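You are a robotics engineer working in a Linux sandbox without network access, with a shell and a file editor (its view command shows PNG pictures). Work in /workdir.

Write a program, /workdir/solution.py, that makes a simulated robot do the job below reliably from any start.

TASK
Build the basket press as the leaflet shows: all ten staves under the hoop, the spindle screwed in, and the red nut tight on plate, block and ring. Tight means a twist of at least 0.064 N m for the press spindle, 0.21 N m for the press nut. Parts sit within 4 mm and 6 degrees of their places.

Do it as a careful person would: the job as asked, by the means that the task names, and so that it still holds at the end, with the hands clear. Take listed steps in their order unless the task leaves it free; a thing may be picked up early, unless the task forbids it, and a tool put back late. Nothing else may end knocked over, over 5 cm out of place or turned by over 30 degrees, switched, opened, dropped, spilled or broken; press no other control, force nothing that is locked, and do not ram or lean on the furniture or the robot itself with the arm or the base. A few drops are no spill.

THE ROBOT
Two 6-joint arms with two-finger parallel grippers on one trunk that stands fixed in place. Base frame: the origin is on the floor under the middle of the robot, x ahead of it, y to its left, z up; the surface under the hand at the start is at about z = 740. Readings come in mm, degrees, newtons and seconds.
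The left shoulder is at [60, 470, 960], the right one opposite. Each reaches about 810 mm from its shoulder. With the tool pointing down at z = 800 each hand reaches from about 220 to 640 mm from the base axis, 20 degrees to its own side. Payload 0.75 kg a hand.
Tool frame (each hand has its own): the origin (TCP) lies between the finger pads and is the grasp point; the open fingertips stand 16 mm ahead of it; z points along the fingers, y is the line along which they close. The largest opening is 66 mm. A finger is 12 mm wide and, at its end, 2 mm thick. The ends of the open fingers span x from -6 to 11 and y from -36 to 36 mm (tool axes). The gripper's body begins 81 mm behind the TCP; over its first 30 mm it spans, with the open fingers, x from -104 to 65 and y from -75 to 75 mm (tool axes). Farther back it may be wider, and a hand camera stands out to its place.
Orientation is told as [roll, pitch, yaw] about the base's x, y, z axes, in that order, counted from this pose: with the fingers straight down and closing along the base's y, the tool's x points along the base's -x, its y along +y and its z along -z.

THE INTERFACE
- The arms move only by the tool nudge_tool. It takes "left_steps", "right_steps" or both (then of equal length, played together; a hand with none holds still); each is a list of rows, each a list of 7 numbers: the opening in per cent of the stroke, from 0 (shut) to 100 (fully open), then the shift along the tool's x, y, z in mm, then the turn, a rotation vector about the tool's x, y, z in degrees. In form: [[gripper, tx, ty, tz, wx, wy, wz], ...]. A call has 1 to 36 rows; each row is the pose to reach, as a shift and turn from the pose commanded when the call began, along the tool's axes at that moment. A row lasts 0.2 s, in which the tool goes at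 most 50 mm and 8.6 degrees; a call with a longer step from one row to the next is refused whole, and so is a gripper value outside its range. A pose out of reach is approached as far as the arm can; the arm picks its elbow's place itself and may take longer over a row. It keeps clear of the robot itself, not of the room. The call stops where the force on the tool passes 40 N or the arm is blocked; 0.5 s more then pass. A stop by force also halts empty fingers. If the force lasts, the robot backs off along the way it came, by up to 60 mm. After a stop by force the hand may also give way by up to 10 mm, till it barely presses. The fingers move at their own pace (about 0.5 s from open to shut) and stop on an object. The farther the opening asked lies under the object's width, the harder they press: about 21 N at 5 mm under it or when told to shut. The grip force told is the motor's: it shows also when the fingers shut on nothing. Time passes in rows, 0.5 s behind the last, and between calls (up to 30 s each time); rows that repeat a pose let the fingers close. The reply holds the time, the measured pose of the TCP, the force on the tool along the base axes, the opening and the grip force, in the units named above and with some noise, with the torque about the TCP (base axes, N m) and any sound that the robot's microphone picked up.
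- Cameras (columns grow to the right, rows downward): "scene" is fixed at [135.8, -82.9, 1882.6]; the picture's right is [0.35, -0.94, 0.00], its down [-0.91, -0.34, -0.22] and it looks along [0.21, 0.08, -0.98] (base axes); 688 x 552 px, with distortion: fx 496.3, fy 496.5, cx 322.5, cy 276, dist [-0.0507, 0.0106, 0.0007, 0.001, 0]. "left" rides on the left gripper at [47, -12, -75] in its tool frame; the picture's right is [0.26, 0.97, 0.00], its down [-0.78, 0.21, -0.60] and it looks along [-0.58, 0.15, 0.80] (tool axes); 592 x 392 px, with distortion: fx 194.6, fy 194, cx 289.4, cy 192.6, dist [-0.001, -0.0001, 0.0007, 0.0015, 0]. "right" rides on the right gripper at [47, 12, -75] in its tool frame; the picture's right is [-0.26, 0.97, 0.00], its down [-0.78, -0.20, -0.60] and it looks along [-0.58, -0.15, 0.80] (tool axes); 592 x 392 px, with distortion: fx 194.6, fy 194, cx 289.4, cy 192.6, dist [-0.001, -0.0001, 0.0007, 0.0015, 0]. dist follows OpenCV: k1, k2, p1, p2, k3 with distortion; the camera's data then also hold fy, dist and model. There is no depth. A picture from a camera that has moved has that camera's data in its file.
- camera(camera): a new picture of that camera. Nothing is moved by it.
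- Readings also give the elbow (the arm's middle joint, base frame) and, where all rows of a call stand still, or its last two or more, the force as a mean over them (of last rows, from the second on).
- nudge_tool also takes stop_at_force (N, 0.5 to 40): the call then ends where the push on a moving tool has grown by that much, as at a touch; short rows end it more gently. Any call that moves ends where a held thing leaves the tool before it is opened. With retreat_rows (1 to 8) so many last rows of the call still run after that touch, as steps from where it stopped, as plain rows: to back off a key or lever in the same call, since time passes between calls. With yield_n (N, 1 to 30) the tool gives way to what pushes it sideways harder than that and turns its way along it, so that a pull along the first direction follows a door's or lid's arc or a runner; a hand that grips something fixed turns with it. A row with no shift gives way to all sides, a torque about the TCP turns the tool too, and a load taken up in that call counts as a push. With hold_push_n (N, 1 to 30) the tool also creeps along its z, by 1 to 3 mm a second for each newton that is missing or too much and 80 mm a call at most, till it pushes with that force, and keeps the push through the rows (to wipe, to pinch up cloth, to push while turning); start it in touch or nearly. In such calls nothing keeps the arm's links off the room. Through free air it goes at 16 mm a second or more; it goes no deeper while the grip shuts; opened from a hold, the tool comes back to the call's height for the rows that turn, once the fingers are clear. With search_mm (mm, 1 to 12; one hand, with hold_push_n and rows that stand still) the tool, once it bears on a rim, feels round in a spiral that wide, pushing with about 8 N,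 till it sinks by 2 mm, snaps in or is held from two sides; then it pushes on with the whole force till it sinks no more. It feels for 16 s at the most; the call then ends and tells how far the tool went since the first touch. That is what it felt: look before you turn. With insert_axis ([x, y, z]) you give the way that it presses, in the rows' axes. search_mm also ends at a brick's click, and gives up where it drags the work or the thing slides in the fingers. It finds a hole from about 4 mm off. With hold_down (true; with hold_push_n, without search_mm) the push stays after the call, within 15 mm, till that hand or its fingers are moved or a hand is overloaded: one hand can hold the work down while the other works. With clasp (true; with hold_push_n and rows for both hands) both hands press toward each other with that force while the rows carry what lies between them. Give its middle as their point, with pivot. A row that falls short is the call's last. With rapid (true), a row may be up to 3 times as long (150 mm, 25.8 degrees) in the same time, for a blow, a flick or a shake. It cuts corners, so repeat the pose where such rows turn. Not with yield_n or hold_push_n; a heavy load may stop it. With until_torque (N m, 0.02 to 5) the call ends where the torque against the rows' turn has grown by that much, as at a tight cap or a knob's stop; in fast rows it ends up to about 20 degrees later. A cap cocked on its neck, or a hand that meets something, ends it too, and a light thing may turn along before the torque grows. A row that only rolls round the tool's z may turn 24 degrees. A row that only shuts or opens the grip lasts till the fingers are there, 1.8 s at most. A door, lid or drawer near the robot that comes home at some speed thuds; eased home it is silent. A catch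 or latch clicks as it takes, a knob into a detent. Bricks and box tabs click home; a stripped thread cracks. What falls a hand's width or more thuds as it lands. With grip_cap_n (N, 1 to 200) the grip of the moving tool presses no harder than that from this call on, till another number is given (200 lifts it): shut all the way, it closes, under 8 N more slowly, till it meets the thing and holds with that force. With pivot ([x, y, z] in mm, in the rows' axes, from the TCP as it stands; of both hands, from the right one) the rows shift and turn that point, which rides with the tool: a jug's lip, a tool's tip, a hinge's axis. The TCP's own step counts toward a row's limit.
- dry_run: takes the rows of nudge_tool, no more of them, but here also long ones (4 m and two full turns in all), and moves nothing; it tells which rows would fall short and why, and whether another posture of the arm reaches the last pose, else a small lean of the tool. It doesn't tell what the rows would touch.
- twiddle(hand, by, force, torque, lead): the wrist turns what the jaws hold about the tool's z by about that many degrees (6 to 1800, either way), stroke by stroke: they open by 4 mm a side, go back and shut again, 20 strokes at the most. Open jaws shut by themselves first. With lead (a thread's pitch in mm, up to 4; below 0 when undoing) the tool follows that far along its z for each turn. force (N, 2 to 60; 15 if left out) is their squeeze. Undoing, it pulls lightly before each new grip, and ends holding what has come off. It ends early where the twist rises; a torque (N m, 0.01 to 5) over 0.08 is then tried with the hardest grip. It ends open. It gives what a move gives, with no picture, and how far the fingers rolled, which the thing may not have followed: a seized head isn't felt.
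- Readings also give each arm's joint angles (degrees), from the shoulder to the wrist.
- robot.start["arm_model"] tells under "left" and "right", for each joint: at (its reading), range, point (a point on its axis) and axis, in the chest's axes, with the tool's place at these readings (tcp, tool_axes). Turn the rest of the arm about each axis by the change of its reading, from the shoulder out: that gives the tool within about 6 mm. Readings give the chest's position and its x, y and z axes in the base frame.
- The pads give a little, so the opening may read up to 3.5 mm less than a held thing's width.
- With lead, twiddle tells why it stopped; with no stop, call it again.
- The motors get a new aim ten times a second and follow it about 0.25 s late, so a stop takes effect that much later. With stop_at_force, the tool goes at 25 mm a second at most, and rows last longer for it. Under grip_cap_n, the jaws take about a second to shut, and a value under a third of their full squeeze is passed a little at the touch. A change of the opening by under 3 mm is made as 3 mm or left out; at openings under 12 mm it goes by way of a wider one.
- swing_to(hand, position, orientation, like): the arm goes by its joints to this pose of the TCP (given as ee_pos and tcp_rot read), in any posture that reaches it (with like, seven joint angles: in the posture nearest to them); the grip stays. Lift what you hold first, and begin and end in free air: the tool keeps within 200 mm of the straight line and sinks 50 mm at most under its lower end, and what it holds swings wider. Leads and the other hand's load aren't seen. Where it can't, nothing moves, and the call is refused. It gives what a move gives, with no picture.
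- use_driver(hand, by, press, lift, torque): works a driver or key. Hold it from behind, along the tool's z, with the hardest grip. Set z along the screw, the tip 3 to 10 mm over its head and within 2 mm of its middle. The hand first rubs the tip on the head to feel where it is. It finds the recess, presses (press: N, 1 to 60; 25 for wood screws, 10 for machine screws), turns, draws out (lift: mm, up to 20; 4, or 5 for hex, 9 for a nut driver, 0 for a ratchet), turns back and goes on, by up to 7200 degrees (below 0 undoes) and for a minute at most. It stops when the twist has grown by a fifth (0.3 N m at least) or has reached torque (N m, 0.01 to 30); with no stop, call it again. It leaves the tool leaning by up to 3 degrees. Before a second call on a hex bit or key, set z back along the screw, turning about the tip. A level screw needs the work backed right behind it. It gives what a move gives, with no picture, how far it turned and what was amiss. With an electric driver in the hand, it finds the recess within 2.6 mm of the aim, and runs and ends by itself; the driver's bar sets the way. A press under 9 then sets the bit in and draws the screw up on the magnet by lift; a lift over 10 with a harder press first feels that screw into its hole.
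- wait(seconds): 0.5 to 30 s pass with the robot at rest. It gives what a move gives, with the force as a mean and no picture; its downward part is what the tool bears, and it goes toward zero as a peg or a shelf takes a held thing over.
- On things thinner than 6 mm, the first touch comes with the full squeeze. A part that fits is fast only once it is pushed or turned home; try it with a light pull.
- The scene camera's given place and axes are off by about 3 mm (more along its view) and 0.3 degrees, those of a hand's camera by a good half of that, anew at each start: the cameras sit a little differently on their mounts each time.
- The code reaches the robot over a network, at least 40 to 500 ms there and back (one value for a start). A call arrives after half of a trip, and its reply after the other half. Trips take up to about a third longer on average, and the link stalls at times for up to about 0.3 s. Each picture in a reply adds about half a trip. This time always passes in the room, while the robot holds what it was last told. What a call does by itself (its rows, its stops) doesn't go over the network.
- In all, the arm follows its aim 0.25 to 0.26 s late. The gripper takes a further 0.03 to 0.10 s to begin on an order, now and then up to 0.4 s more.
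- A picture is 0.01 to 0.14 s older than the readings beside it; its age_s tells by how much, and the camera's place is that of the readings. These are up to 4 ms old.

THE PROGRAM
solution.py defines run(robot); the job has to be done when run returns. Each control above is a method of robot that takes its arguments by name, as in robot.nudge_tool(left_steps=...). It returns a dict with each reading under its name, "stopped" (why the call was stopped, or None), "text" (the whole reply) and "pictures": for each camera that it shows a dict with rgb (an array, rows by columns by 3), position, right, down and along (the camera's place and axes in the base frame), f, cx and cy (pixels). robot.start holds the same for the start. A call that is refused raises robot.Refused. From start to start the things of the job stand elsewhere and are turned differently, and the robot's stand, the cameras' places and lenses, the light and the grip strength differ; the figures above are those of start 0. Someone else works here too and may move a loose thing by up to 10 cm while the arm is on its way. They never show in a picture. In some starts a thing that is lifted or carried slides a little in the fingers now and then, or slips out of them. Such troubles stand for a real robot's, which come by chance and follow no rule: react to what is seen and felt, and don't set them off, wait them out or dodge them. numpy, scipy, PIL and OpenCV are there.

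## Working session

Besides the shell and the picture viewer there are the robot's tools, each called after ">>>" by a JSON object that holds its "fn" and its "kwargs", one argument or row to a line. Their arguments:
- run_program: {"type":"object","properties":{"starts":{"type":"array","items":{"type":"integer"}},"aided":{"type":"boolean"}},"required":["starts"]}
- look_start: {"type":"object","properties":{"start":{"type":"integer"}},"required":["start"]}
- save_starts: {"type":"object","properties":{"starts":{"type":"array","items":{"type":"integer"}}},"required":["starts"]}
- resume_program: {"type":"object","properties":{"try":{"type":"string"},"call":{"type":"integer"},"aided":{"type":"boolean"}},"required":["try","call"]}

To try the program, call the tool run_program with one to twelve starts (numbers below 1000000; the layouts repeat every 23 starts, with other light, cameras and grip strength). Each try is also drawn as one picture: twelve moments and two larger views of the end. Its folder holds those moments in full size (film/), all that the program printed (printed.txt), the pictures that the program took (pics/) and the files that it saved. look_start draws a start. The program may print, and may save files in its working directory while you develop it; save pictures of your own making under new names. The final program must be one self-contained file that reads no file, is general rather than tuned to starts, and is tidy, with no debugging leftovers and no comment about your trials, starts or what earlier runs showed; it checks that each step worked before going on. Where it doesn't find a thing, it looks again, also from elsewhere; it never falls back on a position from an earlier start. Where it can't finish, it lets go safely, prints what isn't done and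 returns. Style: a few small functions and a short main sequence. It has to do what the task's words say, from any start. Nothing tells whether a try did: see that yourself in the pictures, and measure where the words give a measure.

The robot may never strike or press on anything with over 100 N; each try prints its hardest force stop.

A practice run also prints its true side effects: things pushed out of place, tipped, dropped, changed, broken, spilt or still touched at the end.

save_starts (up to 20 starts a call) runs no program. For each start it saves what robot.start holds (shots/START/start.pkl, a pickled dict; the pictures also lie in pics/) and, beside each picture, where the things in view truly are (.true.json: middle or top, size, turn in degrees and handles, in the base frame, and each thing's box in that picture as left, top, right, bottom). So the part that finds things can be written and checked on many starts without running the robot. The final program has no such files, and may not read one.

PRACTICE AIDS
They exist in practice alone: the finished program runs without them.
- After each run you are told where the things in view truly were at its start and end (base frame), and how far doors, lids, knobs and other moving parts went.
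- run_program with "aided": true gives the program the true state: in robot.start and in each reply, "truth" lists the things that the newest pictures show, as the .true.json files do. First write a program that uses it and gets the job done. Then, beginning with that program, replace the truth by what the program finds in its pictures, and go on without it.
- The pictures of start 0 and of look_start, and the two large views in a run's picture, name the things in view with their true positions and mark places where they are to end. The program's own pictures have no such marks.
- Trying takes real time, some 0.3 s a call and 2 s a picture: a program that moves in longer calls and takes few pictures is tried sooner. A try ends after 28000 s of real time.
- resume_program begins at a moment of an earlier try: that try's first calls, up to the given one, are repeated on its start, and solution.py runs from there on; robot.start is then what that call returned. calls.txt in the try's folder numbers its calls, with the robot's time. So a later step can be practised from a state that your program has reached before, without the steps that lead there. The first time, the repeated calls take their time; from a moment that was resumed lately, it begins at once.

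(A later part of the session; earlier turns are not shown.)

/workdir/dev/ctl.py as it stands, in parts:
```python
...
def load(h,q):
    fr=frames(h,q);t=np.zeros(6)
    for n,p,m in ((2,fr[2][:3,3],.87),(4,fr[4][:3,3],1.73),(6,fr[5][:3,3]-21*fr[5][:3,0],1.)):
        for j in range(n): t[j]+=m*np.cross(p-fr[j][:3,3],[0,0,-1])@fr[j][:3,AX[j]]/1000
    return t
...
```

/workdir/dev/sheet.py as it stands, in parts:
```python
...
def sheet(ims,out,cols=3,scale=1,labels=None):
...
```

```bash
cd /workdir && cat dev/exp.py dev/logbot.py dev/fake.py dev/lib.py dev/rep.py dev/tune.py dev/crop.py dev/sheet.py
```

```text
from lib import *
from logbot import Log
import time
F=None
def say(*a):
    global F
    if F is None: F=open('o.txt','w')
    print(*a,file=F,flush=True)
def setup0(robot):
    c=Cell(robot);W={};c.fences=[]
    def add(n,kind,T,s,parent=None): W[n]=Thing(c.belief,kind);W[n].put(T,s,parent);c.things.append(W[n])
    st=lambda xy,yaw:[xy,xy,.2,.1,.1,yaw]
    add('base','base',flat(543.3,37.4,740),st(1,2))
    add('rack','rack',flat(443,256,740,radians(-91)),st(.5,.3))
    for i,S in enumerate(SLOTS): add(f's{i}','stave',S,[.3,.3,.1,.3,.2,.3],W['rack'])
    for k,x,y,a in (('hoop',598,-126,0),('plate',739,-366,0),('block',306,-347,0),('ring',333,-151,0),('nut',407,50,49),('holder',482,-315,-93)): add(k,k,flat(x,y,740,radians(a)),st(.5,.5))
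    add('spindle','spindle',flat(0,0,6),[.2,.2,.1,.2,.2,.1],W['holder'])
    return c,W
def travel(c,arm,q):
    load=(arm.held.body,arm.held.local()) if arm.held else None
    stops=Space(c,arm).route(arm.q,q,arm.width,load)
    if stops is None: raise Trouble('no route')
    for q in stops: arm.swing(q)
def line(arm,T,step=10):
    A=arm.link.pose();n=int(max(norm(T[:3,3]-A[:3,3])/step,norm(rotvec(A[:3,:3].T@T[:3,:3]))/.06))+1
    path=[arm.link.solve(blend(A,T,(i+1)/n)) for i in range(n)]
    if any(q is None for q in path): raise Trouble('out of reach')
    arm.follow(path)
def aimed(arm,target,azimuth,tilt,distance,roll=0):
    "tool pose whose camera sees target in the free part of its picture"
    R=leaning(azimuth,tilt,roll);ray=R@rot(1,-radians(13))@UP
    return pose(R,np.array(target)-distance*ray-R@arm.mount[:3,3])
N=[0]
def fit(v,things,tag,box=None,**k):
    s=v.fit(things,**k)
    if s is None: say('  fit',tag,'none');return s
    f=v.last;say('  fit',tag,'%.2f n=%d z=%.1f'%(s,f.count,f.surprise),[round(float(f.found[f.owner==i].mean()),2) if (f.owner==i).any() else None for i in range(len(things))] if len(things)<5 else '')
    c=f.uv[f.owner==0].mean(0) if (f.owner==0).any() else f.uv.mean(0);h,w=v.image.shape[:2]
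    x0=int(np.clip(c[0]-110,0,w-220));y0=int(np.clip(c[1]-100,0,h-200))
    N[0]+=1;cv2.imwrite('f%03d_%s.png'%(N[0],tag),paint(v.picture['rgb'],[],3,(x0,y0,x0+220,y0+200),.7,[((0,255,0),f.uv[f.found]),((255,0,255),f.uv[~f.found])])[...,::-1])
    return s
def err(A,B):
    "A seen from B: mm, degrees"
    E=inv(B)@A;return np.r_[E[:3,3],np.degrees(rotvec(E[:3,:3]))]
def calibrate(c,W):
    L,R=c.arms
    for a in (R,L): a.swing(REST[a.side])
    fit(c.view(),[W['base']],'scene')
    for a,az in ((R,45),(L,-40)):
        for t,d,da in ((25,330,0),(40,260,25)):
            q=a.link.solve(aimed(a,W['base'].pose()[:3,3]+[0,0,50],radians(az+da*np.sign(az)*-1),radians(t),d));travel(c,a,q)
            v=c.view(a);fit(v,[W['base']],'cal');fit(v,[W[f's{i}'] for i in range(10)],'calst')
        travel(c,a,REST[a.side])
def nudge_to(arm,point,goal,tol=.5,n=3,step=3):
    "point(): where the riding point is; goal: where it should be"
    for _ in range(n):
        e=goal-point()
        if norm(e*[1,1,.5])<tol: break
        k=int(norm(e)/step)+2;arm.slide(point(),[e*(i+1)/k for i in range(k)])
    return goal-point()
def pick(c,arm,thing,G,grip,rise,others=()):
    tool=lambda:thing.pose()@G
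    sp=Space(c,arm);out=sp.way_out(tool(),grip.spread,None,40);gap=sp.gap(arm.link.solve(tool()),grip.spread);say('pick out',out,'gap',gap);assert gap>1
    arm.grip(grip.spread);travel(c,arm,arm.link.solve(shifted(tool(),out)))
    fit(c.view(arm),[thing,*others],'pre')
    line(arm,shifted(tool(),unit(out)*4));v=c.view(arm);tr=truth(c,thing.kind.replace('ring','thrust'))
    if tr and len(tr)==1 and norm(np.array(tr[0][0][:2])-thing.pose()[:2,3])>10:
        say('MOVED',tr);line(arm,shifted(tool(),out));thing.put(flat(*tr[0][0][:2],740,radians(tr[0][1]-90)),(2,2,.2,.1,.1,2));return pick(c,arm,thing,G,grip,rise,others)
    fit(v,[thing,*others],'near')
    say('  at',nudge_to(arm,lambda:arm.link.pose()[:3,3],tool()[:3,3],.7,2),err(arm.link.pose(),tool()))
    arm.grip(0);e=err(tool(),arm.link.pose());say('  width',arm.width,e)
    H=twist([e[0],0,e[2],0,radians(e[4]),0])@inv(G)
    thing.put(H,(1.2,.3,1.2,.5,1.5,.5),arm.link,pose(p=(3,0,8)));arm.held=thing
    line(arm,shifted(arm.link.pose(),rise*UP),6)
    load=(thing.body,thing.local());out=Space(c,arm).way_out(arm.link.pose(),arm.width,load);say('  lift out',out)
    line(arm,shifted(arm.link.pose(),out),15)
    fit(c.view(arm),[thing],'held');say('  inhand',err(thing.local()@G,np.eye(4)))
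def release(c,arm,grip,parent,seat,sigma):
    thing=arm.held;arm.grip(grip.spread);arm.held=None;thing.put(seat,sigma,parent)
    out=Space(c,arm).way_out(arm.link.pose(),grip.spread,None,36);say('  leave',out);line(arm,shifted(arm.link.pose(),out))
def checkpoint(c,W,name):
    r=c.robot;c.robot=None;pickle.dump((c,W),open(name+'.ckpt','wb'));c.robot=r;say('CHECKPOINT',name,len(r.log)-1+getattr(r,'before',0))
def restore(robot,path,before):
    c,W=pickle.load(open('/workdir/runs/'+path+'.ckpt','rb'));c.robot=robot;robot.before=before
    for t in c.things: t.body=BODIES[t.kind]
    if type(robot.robot).__name__=='Fake':
        for a in c.arms: robot.robot.q[a.side]=a.q;robot.robot.c[a.side]=a.aim;robot.robot.w[a.side]=a.width
    return c,W
def best(c,arm,thing,gs,at,seat,rise,hover,n=24,release=0):
    sp=Space(c,arm,False);sp2=Space(c,arm,False);out=(1e9,)
    for g in gs:
        cs=[]
        for T,h,h0 in ((at,rise,0),(seat,hover,release)):
            o=[]
            for t in turns(n):
                q2=arm.link.solve(shifted(T@t@g.tool,h*UP));q=None if q2 is None else arm.link.solve(shifted(T@t@g.tool,h0*UP))
                o.append((1e9 if q is None else strain(q2)+strain(q)+cramp(sp.gap(q,g.spread)),t))
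            cs.append(min(o,key=lambda x:x[0]))
        if g.cost+cs[0][0]+cs[1][0]<out[0]: out=(g.cost+cs[0][0]+cs[1][0],g,cs[0][1]@g.tool,cs[1][1]@g.tool)
    say('choose',thing.kind,out[0],np.degrees(np.arccos(-out[1].tool[2,2])),out[1].tool[2,0]);return out[1:]
def feel(c,arm):
    r=next(r for n,k,r in c.robot.log[::-1] if 'left_ee_pos' in r)
    return 'F %s T %s w %.1f %s'%(np.array(r[arm.side+'_contact_force']),np.array(r[arm.side+'_wrist_torque']),arm.width,[l for l in r['text'].split('\n') if 'sound' in l or 'hear' in l or 'stopped' in l])
def turn(arm,axis,angle,drop=0,step=6,**k):
    "turns the hand about the vertical through axis (clockwise from above for angle>0)"
    A=arm.link.pose();n=int(abs(angle)/radians(step))+1;C=pose(p=axis)
    path=[arm.link.solve(C@flat(0,0,-drop*(i+1)/n,-angle*(i+1)/n)@inv(C)@A) for i in range(n)]
    if any(q is None for q in path): raise Trouble('out of reach')
    arm.follow(path,**k)
def span(arm,T,axis):
    "clockwise and anticlockwise room, degrees"
    C=pose(p=axis);out=[]
    for s in (-1,1):
        a=0
        while a<120 and arm.link.solve(C@flat(0,0,0,s*radians(a+8))@inv(C)@T) is not None: a+=4
        out.append(a)
    return out
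def truth(c,name):
    for n,k,r in c.robot.log[::-1]:
        t=r.get('truth')
        if t is not None:
            t=t['things'] if isinstance(t,dict) else t
            return [(x['centre'],x.get('yaw'),x.get('tilt')) for x in t if name in x['name']]
def text(c): return c.robot.log[-1][2].get('text','')
import pickle
class Log:
    """records every call; saved as log.pkl"""
    def __init__(s,robot): s.robot=robot;s.start=robot.start;s.Refused=robot.Refused;s.log=[("start",{},robot.start)];s.before=0
    def __getattr__(s,name):
        def f(**k):
            try: r=getattr(s.robot,name)(**k)
            except s.robot.Refused as e:
                s.log.append((name,k,{'refused':str(e)}));print('REFUSED',name,e);raise
            s.log.append((name,k,r));return r
        return f
    def save(s): pickle.dump(s.log,open('log.pkl','wb'))
class Replay:
    class Refused(Exception): pass
    def __init__(s,run): s.log=pickle.load(open(f'/workdir/runs/{run}/log.pkl','rb'));s.start=s.log[0][2];s.n=0
    def __getattr__(s,name):
        def f(**k):
            s.n+=1;n,_,r=s.log[s.n];assert n==name,(s.n,n,name)
            if 'refused' in r: raise s.Refused(r['refused'])
            return r
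        return f
"kinematic stand-in: ideal play, blank pictures"
from lib import *
class Fake:
    class Refused(Exception): pass
    def __init__(s,start=0):
        s.start=r=pickle.load(open(f'/workdir/shots/{start}/start.pkl','rb'));s.q={};s.c={};s.w={};s.mount={};s.t=0;s.n=0;s.pics=0;s.hold=lambda h:10.
        for h in SHOULDER:
            s.q[h]=radians(np.delete(r[h+'_joint angles'],2))*JOINT_SIGN[h];s.c[h]=s.q[h]-sag(h,s.q[h])[0];s.w[h]=66.
            s.mount[h]=inv(fk(h,s.q[h]))@camera_pose(r['pictures'][h])
    def reply(s):
        r={'stopped':None,'text':'','time':s.t};s.n+=1
        for h in SHOULDER:
            T=fk(h,s.q[h]);r[h+'_ee_pos']=T[:3,3].tolist();r[h+'_tcp_rot']=Rotation.from_matrix(T[:3,:3]@DOWNWARD).as_euler('xyz',degrees=True).tolist()
            r[h+'_joint angles']=np.insert(np.degrees(s.q[h]*JOINT_SIGN[h]),2,0).tolist();r[h+'_gripper_width']=s.w[h];r[h+'_contact_force']=r[h+'_wrist_torque']=[0,0,0]
        return r
    def go(s,h,T):
        c=ik(h,T)
        if c is None: print('FAKE: out of reach');return
        s.c[h]=c;m,b=sag(h,s.q[h]);m,b=sag(h,c+m);s.q[h]=np.clip(s.q[h],c+m-b,c+m+b)
    def swing_to(s,hand,position,orientation,like):
        s.go(hand,pose(Rotation.from_euler('xyz',orientation,degrees=True).as_matrix()@DOWNWARD,position));s.t+=2.2;return s.reply()
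    def nudge_tool(s,left_steps=None,right_steps=None,**k):
        for h,rows in (('left',left_steps),('right',right_steps)):
            if rows:
                assert len(rows)<=36;json.dumps(rows);json.dumps(k);A=P=fk(h,s.c[h])
                for r in rows:
                    T=A@twist(np.r_[r[1:4],radians(r[4:])]);E=inv(P)@T;assert 0<=r[0]<=100
                    if norm(E[:3,3])>50 or norm(rotvec(E[:3,:3]))>radians(8.6): raise s.Refused('long row')
                    s.go(h,T);P=T;s.w[h]=r[0]*.66 if r[0]>0 else s.hold(h)
                s.t+=.2*len(rows)+.8
        return s.reply()
    def wait(s,seconds): s.t+=seconds;return s.reply()
    def camera(s,camera):
        p=dict(s.start['pictures'][camera]);p['rgb']=p['rgb']*0;s.pics+=1;s.t+=.4
        if camera!='scene':
            C=fk(camera,s.q[camera])@s.mount[camera];p.update(position=C[:3,3],right=C[:3,0],down=C[:3,1],along=C[:3,2])
        return {'pictures':{camera:p}}
if __name__=='__main__':
    import runpy,os,time;os.makedirs('/tmp/fake',exist_ok=True);os.chdir('/tmp/fake');f=Fake(int(sys.argv[1]) if sys.argv[1:] else 0);t=time.time()
    runpy.run_path('/workdir/solution.py')['run'](f);print('calls',f.n,'pics',f.pics,'sim',f.t,'cpu',time.time()-t)
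import glob,sys,pickle,json
for f in sorted(glob.glob('/workdir/src/*.py')): exec(compile(open(f).read(),f,'exec'),globals())
np.set_printoptions(suppress=True,linewidth=200,precision=2)
from sheet import sheet
def paint(rgb,polys,scale=3,box=None,gamma=.7,dots=None):
    im=((rgb/255.)**gamma*255).astype(np.uint8);x0,y0,x1,y1=box or (0,0,im.shape[1],im.shape[0])
    im=cv2.resize(im[y0:y1,x0:x1],None,fx=scale,fy=scale,interpolation=cv2.INTER_CUBIC)
    f=lambda uv:(((np.clip(uv,-3000,3000)-[x0,y0]+.5)*scale-.5)*16).astype(np.int32)
    for c,ls in polys:
        for uv in ls: cv2.polylines(im,[f(uv)],False,c,1,cv2.LINE_AA,4)
    for c,ps in dots or []:
        for p in f(np.array(ps).reshape(-1,2)): cv2.circle(im,(int(p[0]),int(p[1])),14,c,-1,cv2.LINE_AA,4)
    return im
"replays a run's log through solution.py offline (cwd /tmp/rep)"
import runpy,os,sys
from logbot import Replay
os.makedirs('/tmp/rep',exist_ok=True);os.chdir('/tmp/rep');os.system('rm -f /tmp/rep/*')
try: runpy.run_path('/workdir/solution.py')['run'](Replay(sys.argv[1]))
except IndexError: print('log ended')
"replay a run, and at each fit of the given kind score alternative bodies"
import runpy,os,sys
from logbot import Replay
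import lib
from lib import *
def tune(runs,kind,make,params,joint=False):
    orig=View.fit;tot={p:[] for p in params};bodies={p:make(*p) for p in params}
    def fit(v,things,**k):
        mine=[t for t in things if t.kind==kind] or ([t for t in [things[0].parent] if getattr(t,'kind',0)==kind] if joint else [])
        if mine:
            B=v.camera.belief;old=mine[0].body;P=B.P.copy();row={}
            for t in mine: B.P[t.index,t.index]+=np.r_[1,1,1,radians([.3,.3,.3])**2]
            for p in params:
                for t in mine: t.body=bodies[p]
                s=orig(v,mine,commit=False)
                if s is not None: row[p]=(v.last.count,len(v.last.found),(v.last.found*np.exp(-(v.last.offset/.6)**2)).sum())
            if len(row)==len(params):
                for p in params: tot[p].append(row[p])
            for t in mine: t.body=old
            B.P=P
        return orig(v,things,**k)
    View.fit=fit;os.makedirs('/tmp/rep',exist_ok=True);os.chdir('/tmp/rep')
    for r in runs:
        try: runpy.run_path(f'/workdir/runs/{r}/solution.py')['run'](Replay(r))
        except (IndexError,AssertionError,TypeError) as e: print('ended',repr(e))
    View.fit=orig
    for p in sorted(params,key=lambda p:-np.sum(tot[p],0)[2]/np.sum(tot[p],0)[1])[:8]: a=np.sum(tot[p],0);print(kind,p,len(tot[p]),'%.3f %.3f'%(a[0]/a[1],a[2]/a[1]))
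def outline(xs,ys,z):
    corners=np.array([(xs[0],ys[0],z),(xs[1],ys[0],z),(xs[1],ys[1],z),(xs[0],ys[1],z)]);return [corners[[i-1,i]] for i in range(4)]
def stave(c,b,h):
    loops=[outline((-14+d,14-d),(-5+d,5-d),z) for d,z in ((c,0),(b,h),(b,100-h),(c,100))]
    up=[np.array([lo[0],hi[0]]) for lo,hi in zip(loops[1],loops[2])]
    pts=[(x*(14-d),y*(5-d),z) for x in (1,-1) for y in (1,-1) for d,z in ((c,0),(0,h),(0,100-h),(c,100))]
    return Body(Hull(pts,loops[1]+loops[2]+loops[3]+up))
if __name__=='__main__':
    tune(['017_start0'],'spindle',lambda a,b:Body(Tube(a,9,72,rims=[]),Tube(b,72,142,rims=[]),Tube(4,0,9,rims=[]),Tube(5,142,146,rims=[(4.5,146)],sides=False)),list(product((6,6.25,6.5,6.75,7),(6.25,6.5,6.75,7))))
    tune(['016_start0'],'stave',stave,[(c,b,h) for c,h in ((2,2),(2.5,2.5),(2,3),(2,4),(3,3)) for b in (0,.2)])
import sys,numpy as np,cv2
from PIL import Image
from sheet import sheet
# usage: crop.py cols size file:x0,y0,x1,y1[:r] ...
cols=int(sys.argv[1]);size=int(sys.argv[2]);ims=[];lab=[]
for a in sys.argv[3:]:
    f,b,*o=a.split(':');x0,y0,x1,y1=map(int,b.split(','));im=np.array(Image.open(f).convert('RGB'))[y0:y1,x0:x1]
    s=size/max(im.shape[:2]);im=cv2.resize(im,None,fx=s,fy=s,interpolation=cv2.INTER_CUBIC)
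    im=((im/255.)**.7*255).astype(np.uint8)
    if o: im=im[::-1,::-1]
    ims.append(im);lab.append(f.split('/')[-1][:-4])
sheet(ims,'view/a.png',cols,1,lab)
import sys,glob,numpy as np,cv2
from PIL import Image
def sheet(ims,out,cols=3,scale=1,labels=None):
    ims=[np.ascontiguousarray(i) for i in ims]
    if scale!=1: ims=[cv2.resize(i,None,fx=scale,fy=scale,interpolation=cv2.INTER_CUBIC if scale>1 else cv2.INTER_AREA) for i in ims]
    H=max(i.shape[0] for i in ims);W=max(i.shape[1] for i in ims);rows=-(-len(ims)//cols)
    S=np.zeros((rows*H,cols*W,3),np.uint8)
    for k,i in enumerate(ims):
        i=i.copy()
        if labels: cv2.putText(i,str(labels[k]),(4,16),0,.55,(0,255,0),2)
        S[k//cols*H:k//cols*H+i.shape[0],k%cols*W:k%cols*W+i.shape[1]]=i
    Image.fromarray(S).save(out)
if __name__=='__main__':
    fs=sys.argv[3:]
    sheet([np.array(Image.open(f).convert('RGB')) for f in fs],'view/a.png',int(sys.argv[1]),float(sys.argv[2]),[f.split('/')[-1][:-4] for f in fs])
```

```bash
cd /workdir && ls runs/029_start13/pics runs/029_start13; python3 dev/sheet.py 3 0.9 runs/029_start13/pics/*.png; cat shots/13/pics/000_scene.true.json | head -c 3000
```

```text
runs/029_start13:
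calls.txt
film
film.png
log.pkl
pics
printed.txt
solution.py

runs/029_start13/pics:
000_left.json
000_left.png
000_right.json
000_right.png
000_scene.json
000_scene.png
003_scene.json
003_scene.png
005_left.json
005_left.png
007_left.json
007_left.png
010_left.json
010_left.png
012_left.json
012_left.png
016_right.json
016_right.png
018_right.json
018_right.png
020_right.json
020_right.png
023_right.json
023_right.png
{"time_s": 0.0, "things": [{"name": "oak stave", "centre": [544.0, 390.0, 800.0], "size": [28.0, 10.0, 100.0], "yaw": -97.0, "tilt": 0, "foot_top_z": [750.0, 850.0], "box": [221, 191, 232, 219]}, {"name": "oak stave", "centre": [538.0, 348.0, 800.0], "size": [28.0, 10.0, 100.0], "yaw": -97.0, "tilt": 0, "foot_top_z": [750.0, 850.0], "box": [229, 200, 241, 229]}, {"name": "oak stave", "centre": [533.0, 307.0, 800.0], "size": [28.0, 10.0, 100.0], "yaw": -97.0, "tilt": 0, "foot_top_z": [750.0, 850.0], "box": [239, 209, 250, 237]}, {"name": "oak stave", "centre": [527.0, 265.0, 800.0], "size": [28.0, 10.0, 100.0], "yaw": -97.0, "tilt": 0, "foot_top_z": [750.0, 850.0], "box": [247, 219, 254, 242]}, {"name": "oak stave", "centre": [522.0, 223.0, 800.0], "size": [28.0, 10.0, 100.0], "yaw": -97.0, "tilt": 0, "foot_top_z": [750.0, 850.0]}, {"name": "oak stave", "centre": [623.0, 380.0, 800.0], "size": [28.0, 10.0, 100.0], "yaw": -97.0, "tilt": 0, "foot_top_z": [750.0, 850.0], "box": [246, 178, 257, 205]}, {"name": "oak stave", "centre": [618.0, 338.0, 800.0], "size": [28.0, 10.0, 100.0], "yaw": -97.0, "tilt": 0, "foot_top_z": [750.0, 850.0], "box": [255, 186, 266, 215]}, {"name": "oak stave", "centre": [612.0, 296.0, 800.0], "size": [28.0, 10.0, 100.0], "yaw": -97.0, "tilt": 0, "foot_top_z": [750.0, 850.0], "box": [264, 196, 274, 218]}, {"name": "oak stave", "centre":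 [607.0, 255.0, 800.0], "size": [28.0, 10.0, 100.0], "yaw": -97.0, "tilt": 0, "foot_top_z": [750.0, 850.0], "box": [273, 204, 284, 232]}, {"name": "oak stave", "centre": [601.0, 213.0, 800.0], "size": [28.0, 10.0, 100.0], "yaw": -97.0, "tilt": 0, "foot_top_z": [750.0, 850.0], "box": [283, 214, 292, 238]}, {"name": "basket hoop", "centre": [396.0, -144.0, 749.0], "size": [138.0, 138.0, 19.0], "yaw": -137.0, "tilt": 0, "foot_top_z": [740.0, 759.0], "box": [323, 345, 360, 400]}, {"name": "press plate", "centre": [587.0, -142.0, 784.0], "size": [92.0, 92.0, 88.0], "yaw": -71.0, "tilt": 0, "foot_top_z": [740.0, 828.0], "box": [366, 298, 403, 341]}, {"name": "pressure block", "centre": [730.0, -329.0, 751.0], "size": [52.0, 52.0, 22.0], "yaw": -62.0, "tilt": 0, "foot_top_z": [740.0, 762.0], "box": [470, 322, 492, 344]}, {"name": "thrust ring", "centre": [409.0, -326.0, 745.0], "size": [36.0, 36.0, 10.0], "yaw": 97.0, "tilt": 0, "foot_top_z": [740.0, 750.0], "box": [385, 411, 401, 427]}, {"name": "press spindle", "centre": [514.0, -343.0, 819.0], "size": [14.0, 14.0, 146.0], "yaw": -115.0, "tilt": 0, "foot_top_z": [746.0, 892.0], "box": [427, 359, 439, 390]}, {"name": "press nut", "centre": [402.0, 143.0, 753.0], "size": [30.0, 106.0, 26.0], "yaw": -129.0, "tilt": 0, "foot_top_z": [740.0, 766.0], "box": [229, 292, 271, 307]}]}
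```

View /workdir/view/a.png

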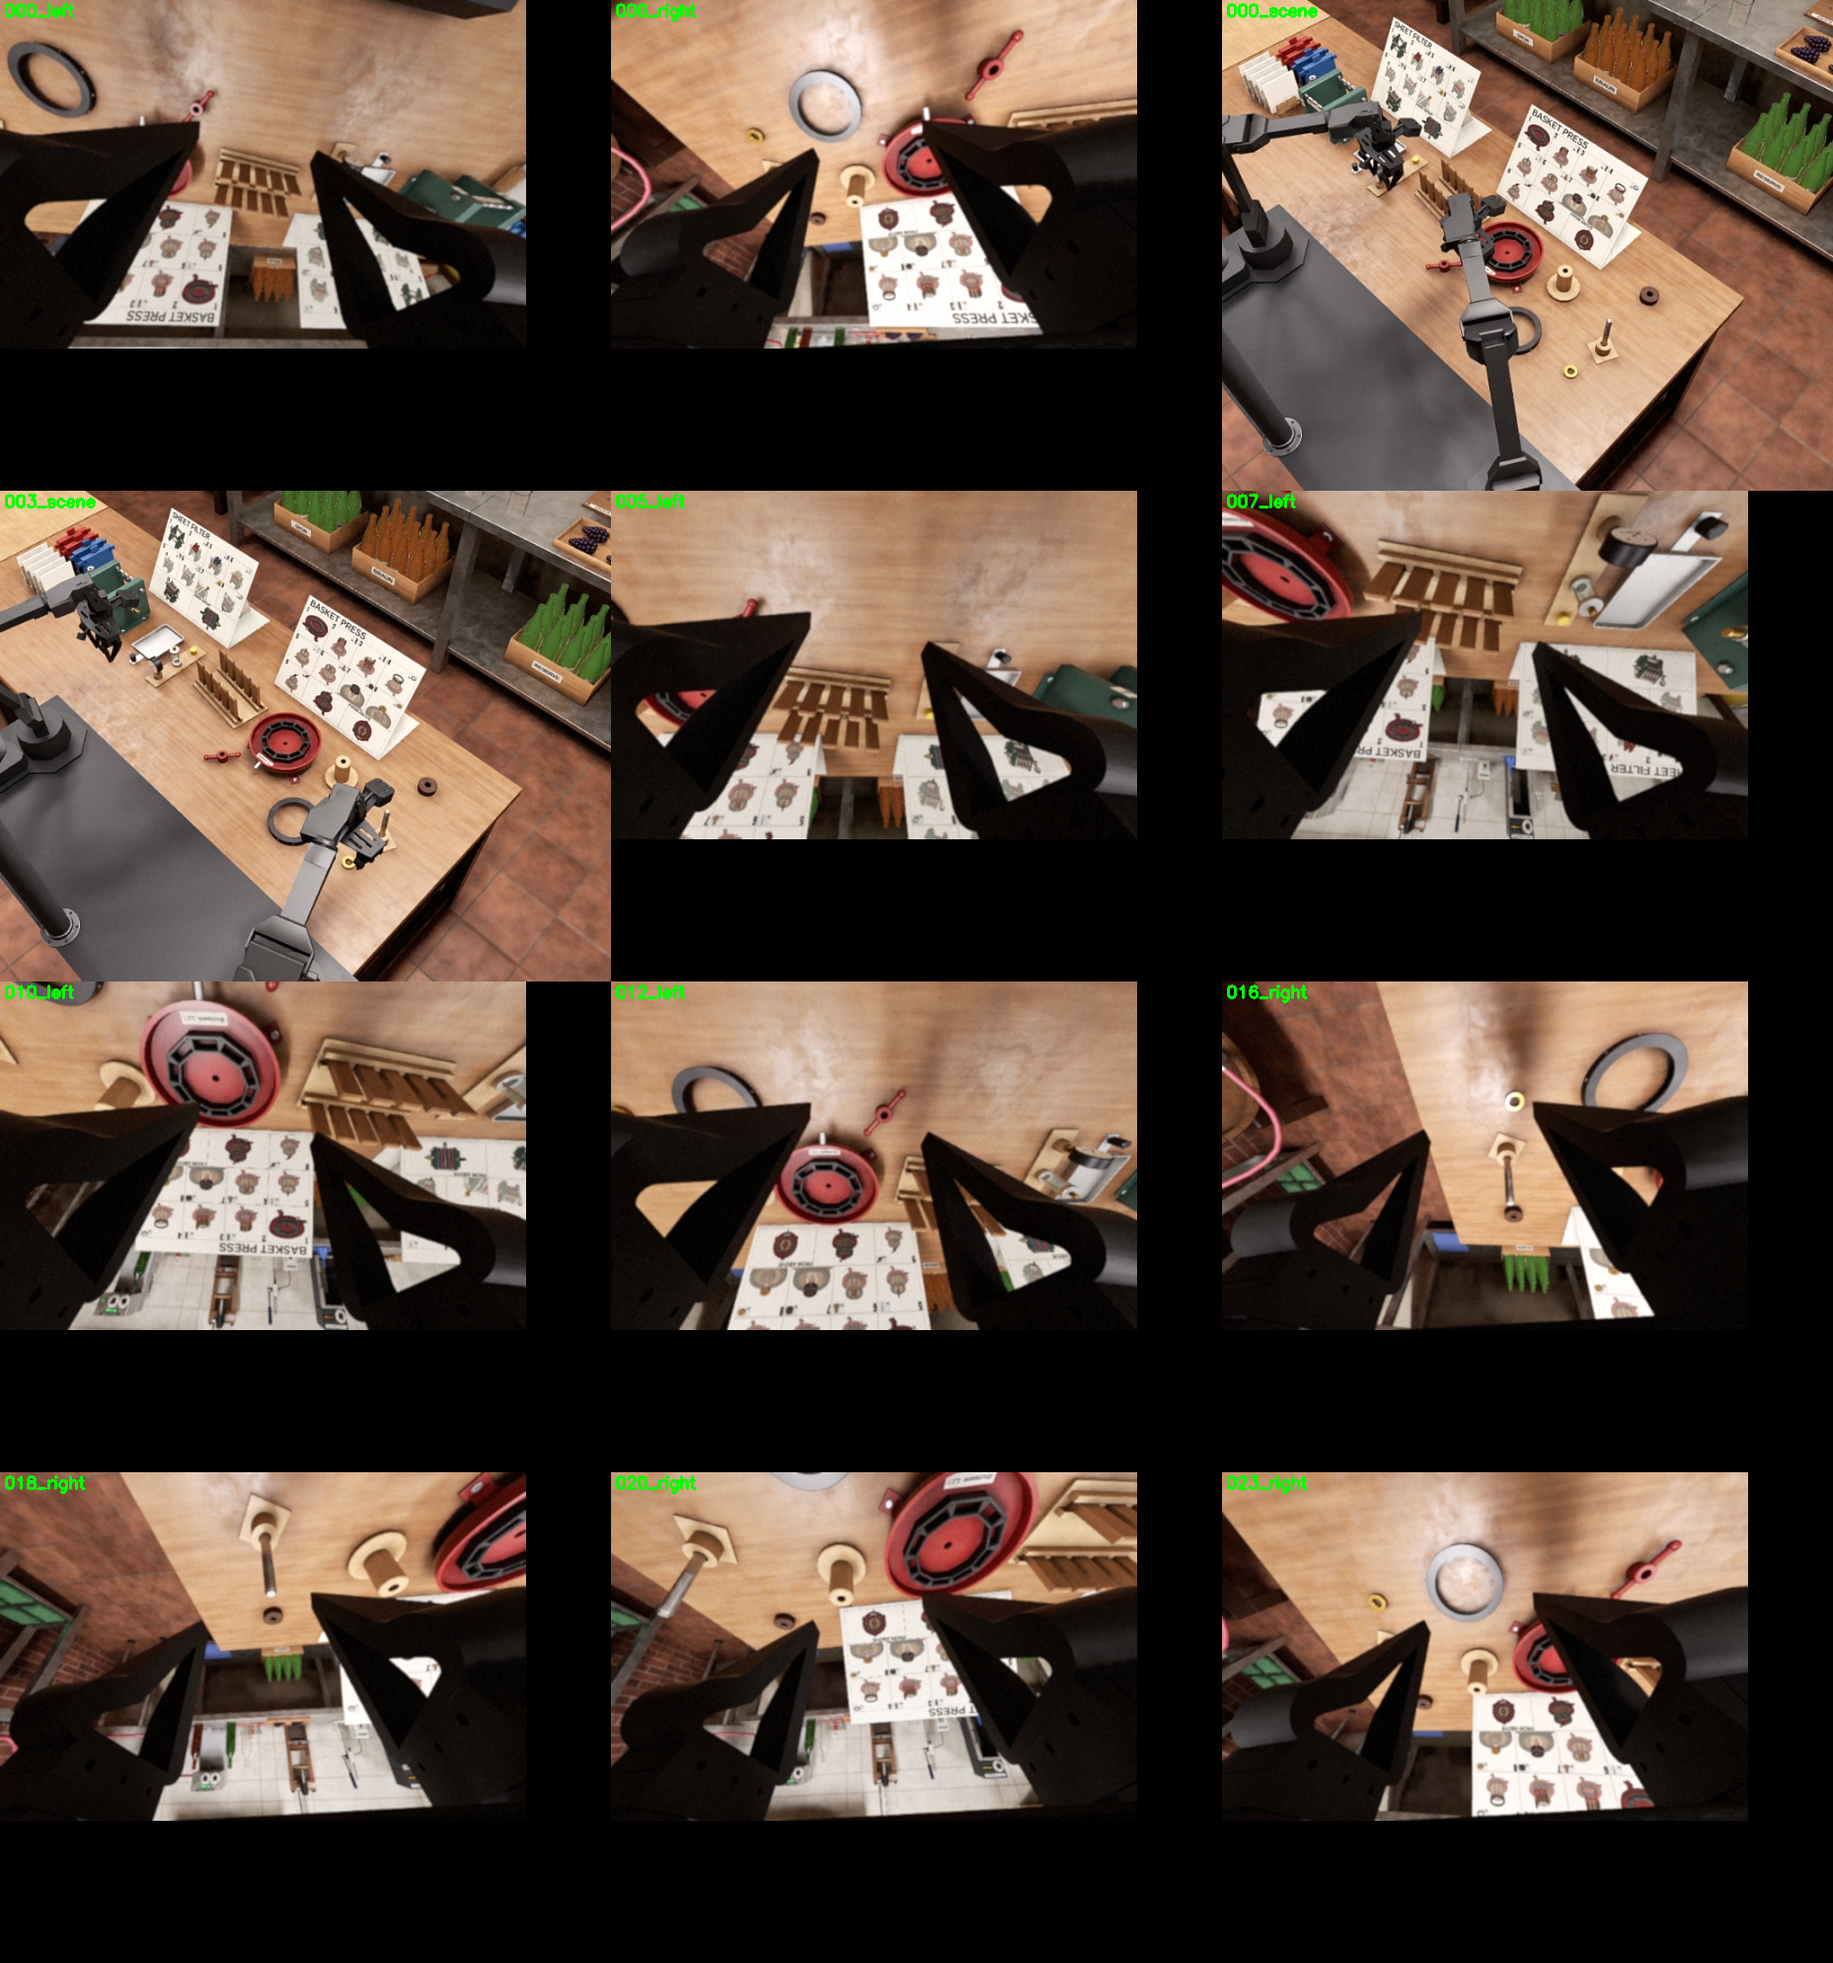

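```bash
cd /workdir && python3 - <<'E'
import sys,glob;sys.path.insert(0,'dev')
from sheet import *
fs=[sorted(glob.glob(f'runs/02[89]_start{s}/pics/*scene.png'))[1] for s in range(23)]
sheet([np.array(Image.open(f).convert('RGB')) for f in fs],'view/a.png',5,.56,list(range(23)))
E
```

```text
(no output)
```

View /workdir/view/a.png

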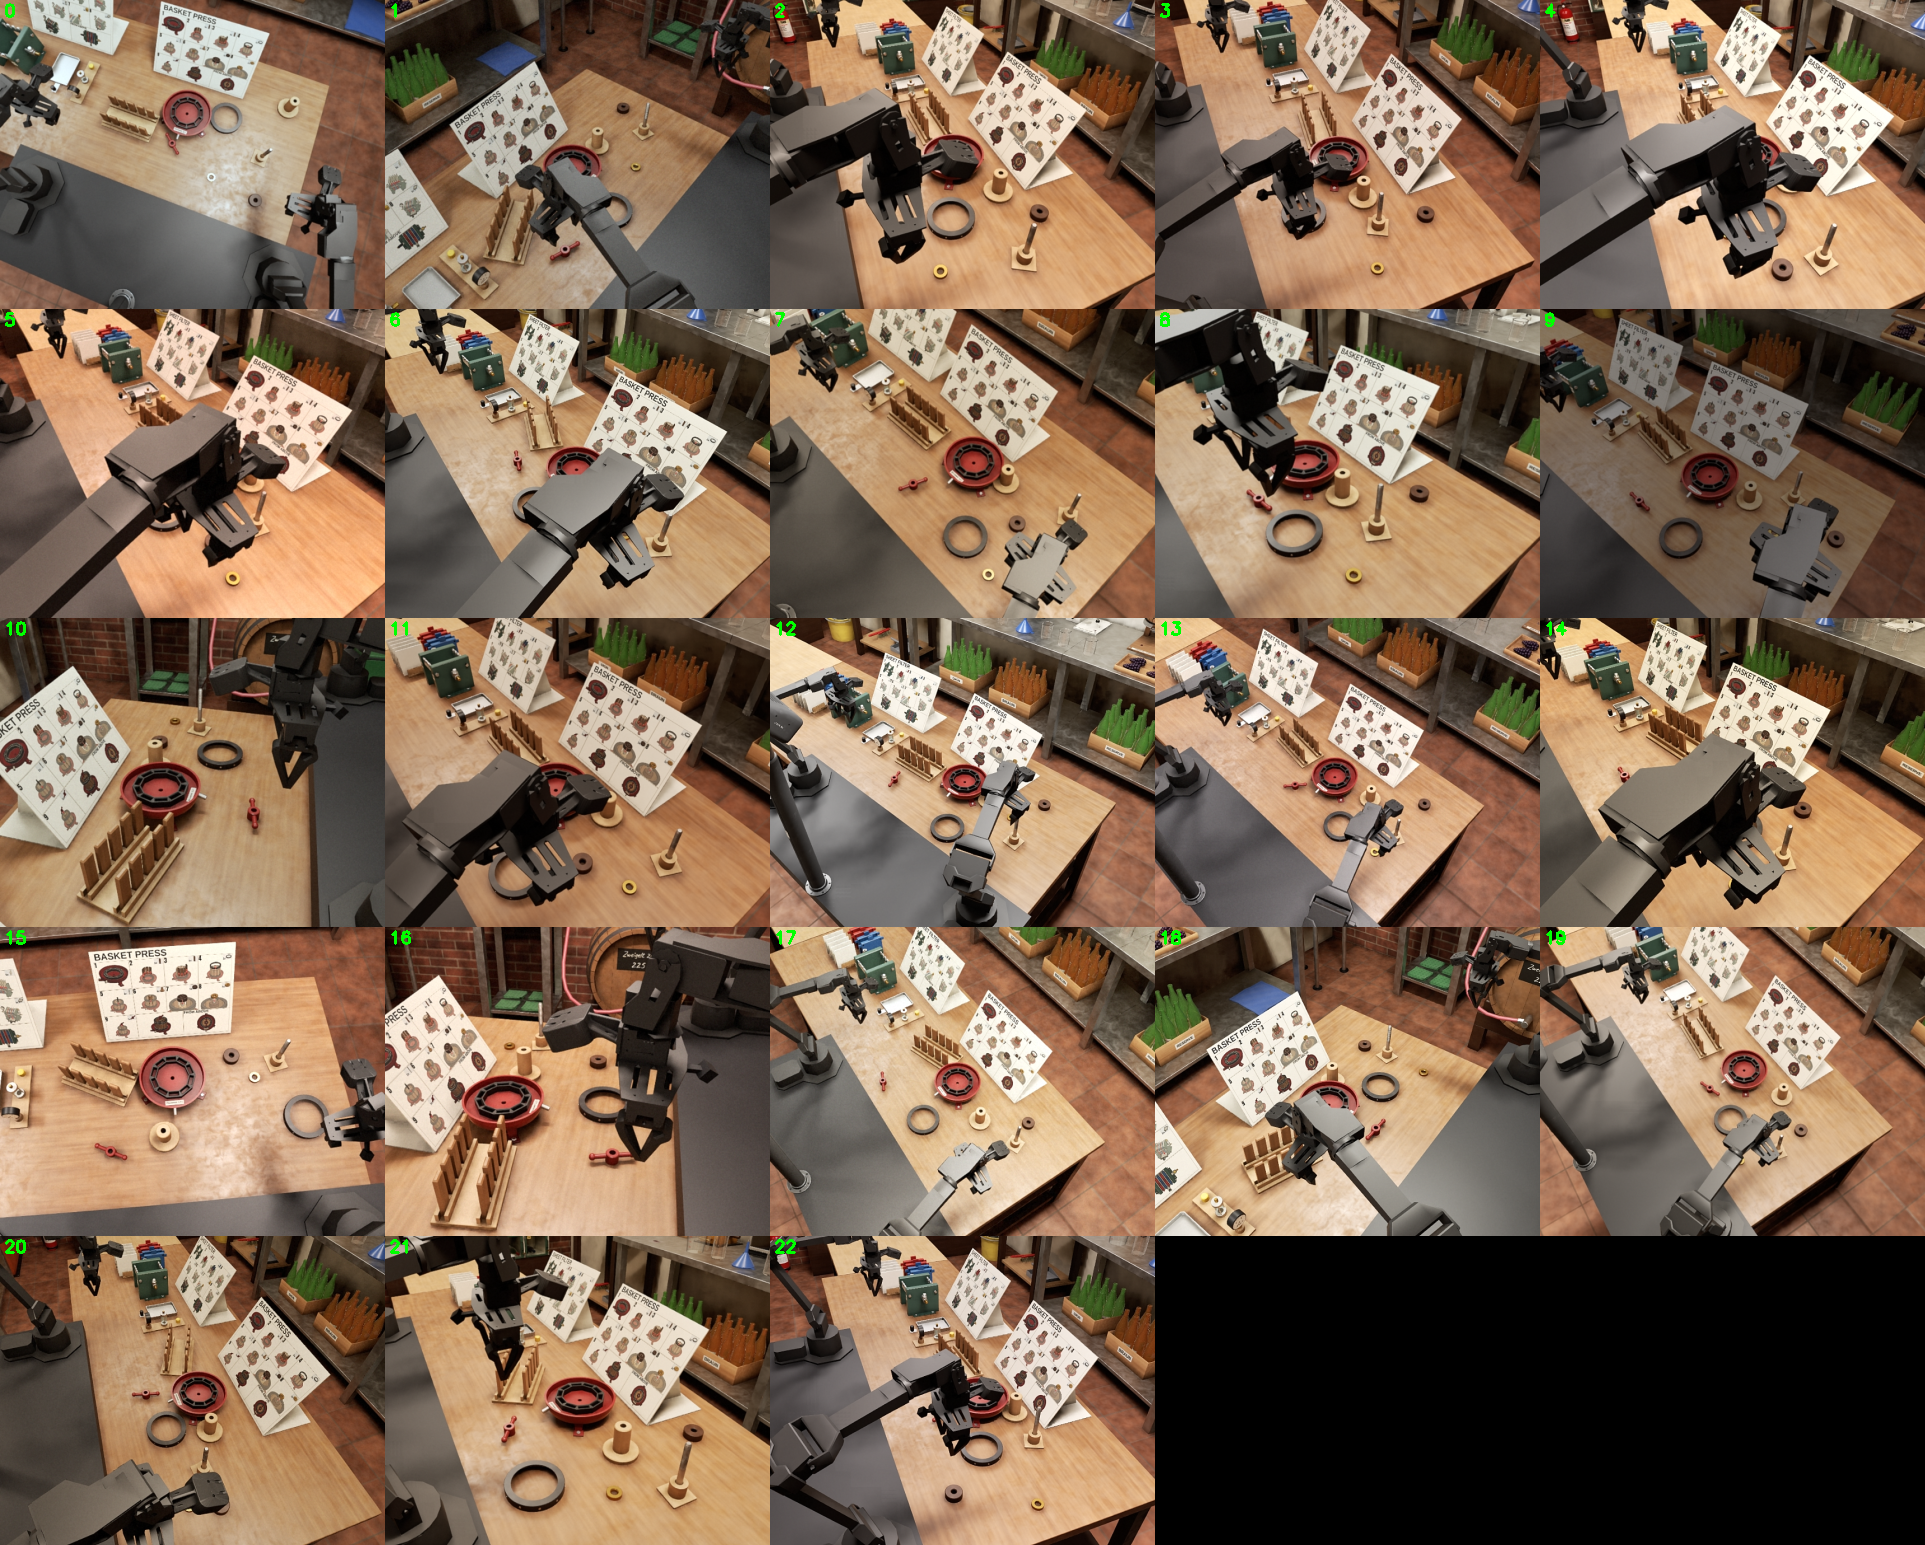

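```bash
cd /workdir && cat dev/tab.py dev/basepos.py; python3 - <<'E'
import pickle,json
r=pickle.load(open('shots/0/start.pkl','rb'))
for j in r['arm_model']['left'].get('joints',[]): print(j)
print(r['arm_model']['left'].keys())
L=pickle.load(open('runs/029_start13/log.pkl','rb'))
for n,k,r in L[:8]:
    print(n,{a:b for a,b in k.items() if 'steps' not in a},list(r.keys())[:4],[ (t['name']) for t in (r.get('truth') or [])][-8:])
print(json.load(open('start0/pics/000_scene.json')))
E
```

```text
import json,numpy as np
for s in range(24):
    T={};st={}
    for c in ['scene','left','right']:
        for t in json.load(open(f'shots/{s}/pics/000_{c}.true.json'))['things']:
            if t['name']=='oak stave': st[tuple(t['centre'])]=t
            else: T[t['name']]=t
    P=np.array(list(st))
    print(s,'rack',len(P),P.mean(0)[:2].round(),list(st.values())[0]['yaw'],' '.join(f"{k.split()[-1]}({v['centre'][0]:.0f},{v['centre'][1]:.0f})" for k,v in sorted(T.items())), 'nutyaw',T.get('press nut',{}).get('yaw'))
    extra=set(k for v in list(T.values())+list(st.values()) for k in v)-{'name','centre','size','yaw','tilt','foot_top_z','box'}
    if extra: print(extra)
import pickle,numpy as np,cv2,json
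from PIL import Image
def proj(p,P):
    R=np.array([p['right'],p['down'],p['along']]);q=(P-p['position'])@R.T
    x=q[...,0]/q[...,2];y=q[...,1]/q[...,2];k1,k2,p1,p2,k3=p['dist'];r=x*x+y*y;f=1+k1*r+k2*r*r
    return np.stack([p['f']*(x*f+2*p1*x*y+p2*(r+2*x*x))+p['cx'],p['fy']*(y*f+p1*(r+2*y*y)+2*p2*x*y)+p['cy']],-1)
tiles=[]
for s in range(24):
    s2=s
    d=pickle.load(open(f'shots/{s}/start.pkl','rb'));p=d['pictures']['scene']
    X,Y=np.meshgrid(np.arange(800,300,-1.5),np.arange(300,-350,-1.5),indexing='ij')
    uv=proj(p,np.stack([X,Y,0*X+785],-1)).astype(np.float32)
    im=cv2.remap(p['rgb'],uv[...,0],uv[...,1],cv2.INTER_LINEAR)
    f=im.astype(float)+5;red=((f[...,0]>2.0*f[...,1])&(f[...,2]>0.75*f[...,1])).astype(np.float32)
    k=np.zeros((141,141),np.float32);cv2.circle(k,(70,70),70,-1,-1);cv2.circle(k,(70,70),66,1,-1);cv2.circle(k,(70,70),50,0,-1)
    sc=cv2.filter2D(red,-1,k);i,j=np.unravel_index(sc.argmax(),sc.shape)
    x,y=X[i,j],Y[i,j];print(s,x,y,'dL',round(np.hypot(x-60,y-470)),'dR',round(np.hypot(x-60,y+470)))
    cv2.circle(im,(int(j),int(i)),66,(0,255,0),1);cv2.putText(im,str(s),(5,25),0,.8,(255,255,0),2);tiles.append(im[:, :][::1])
Image.fromarray(np.vstack([np.hstack(tiles[i:i+6]) for i in range(0,24,6)])).resize((1950,1002)).save('view/a.png')
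dict_keys(['at', 'range', 'point', 'axis', 'slides', 'tcp', 'tool_axes'])
start {} ['stopped', 'text', 'time', 'left_ee_pos'] ['oak stave', 'oak stave', 'basket hoop', 'press plate', 'pressure block', 'thrust ring', 'press spindle', 'press nut']
swing_to {'hand': 'left', 'position': [267.75567907987255, 402.1519817927932, 1093.8481104245757], 'orientation': [-0.03868442055036987, -0.7769174874405005, 0.005857595373795716], 'like': [18.27494882292201, -26.689661635761986, 0.0, 109.25924264722204, -0.20837482792147421, 96.68053043950457, 18.25494882292201]} ['stopped', 'text', 'time', 'left_ee_pos'] ['oak stave', 'oak stave', 'basket hoop', 'press plate', 'pressure block', 'thrust ring', 'press spindle', 'press nut']
swing_to {'hand': 'right', 'position': [269.7418749261963, -401.49696390192054, 1093.8864393776544], 'orientation': [0.22665792446493013, -1.3467189486271551, -0.0071772219765815935], 'like': [18.27494882292201, -26.689661635761986, 0.0, 109.25924264722204, -0.20837482792147421, 96.08053043950459, 18.25494882292201]} ['stopped', 'text', 'time', 'left_ee_pos'] ['oak stave', 'oak stave', 'basket hoop', 'press plate', 'pressure block', 'thrust ring', 'press spindle', 'press nut']
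camera {'camera': 'scene'} ['stopped', 'text', 'taken', 'truth'] ['oak stave', 'oak stave', 'basket hoop', 'press plate', 'pressure block', 'thrust ring', 'press spindle', 'press nut']
swing_to {'hand': 'left', 'position': [350.7218498184605, 358.19512094454683, 985.6346737321073], 'orientation': [-0.2733087026985422, 4.568788046208459, -8.31083202132161], 'like': [20.25820165842041, -4.211387001168081, 0.0, 109.4427912926078, 1.2341893831673152, 79.18485259168523, 11.679934715865555]} ['stopped', 'text', 'time', 'left_ee_pos'] ['oak stave', 'oak stave', 'basket hoop', 'press plate', 'pressure block', 'thrust ring', 'press spindle', 'press nut']
camera {'camera': 'left'} ['stopped', 'text', 'taken', 'truth'] ['oak stave', 'oak stave', 'basket hoop', 'press plate', 'pressure block', 'thrust ring', 'press spindle', 'press nut']
swing_to {'hand': 'left', 'position': [452.1798762800645, 361.02502003041894, 986.9216825952708], 'orientation': [0.16667865297978038, -22.69236915174087, -8.175335991024467], 'like': [17.337185611087925, -2.750842747125632, 0.0, 110.46973008634383, -4.816611440150235, 49.97383227388986, 11.566889451403139]} ['stopped', 'text', 'time', 'left_ee_pos'] ['oak stave', 'oak stave', 'basket hoop', 'press plate', 'pressure block', 'thrust ring', 'press spindle', 'press nut']
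camera {'camera': 'left'} ['stopped', 'text', 'taken', 'truth'] ['oak stave', 'oak stave', 'basket hoop', 'press plate', 'pressure block', 'thrust ring', 'press spindle', 'press nut']
{'position': [135.8, -82.9, 1882.6], 'right': [0.3523, -0.9359, 0.0], 'down': [-0.9128, -0.3435, -0.221], 'along': [0.2069, 0.0779, -0.9753], 'f': 496.3, 'cx': 322.5, 'cy': 276.0, 'fy': 496.5, 'dist': [-0.0507, 0.0106, 0.0007, 0.001, 0], 'model': 'radial', 'age_s': 0.036}
```

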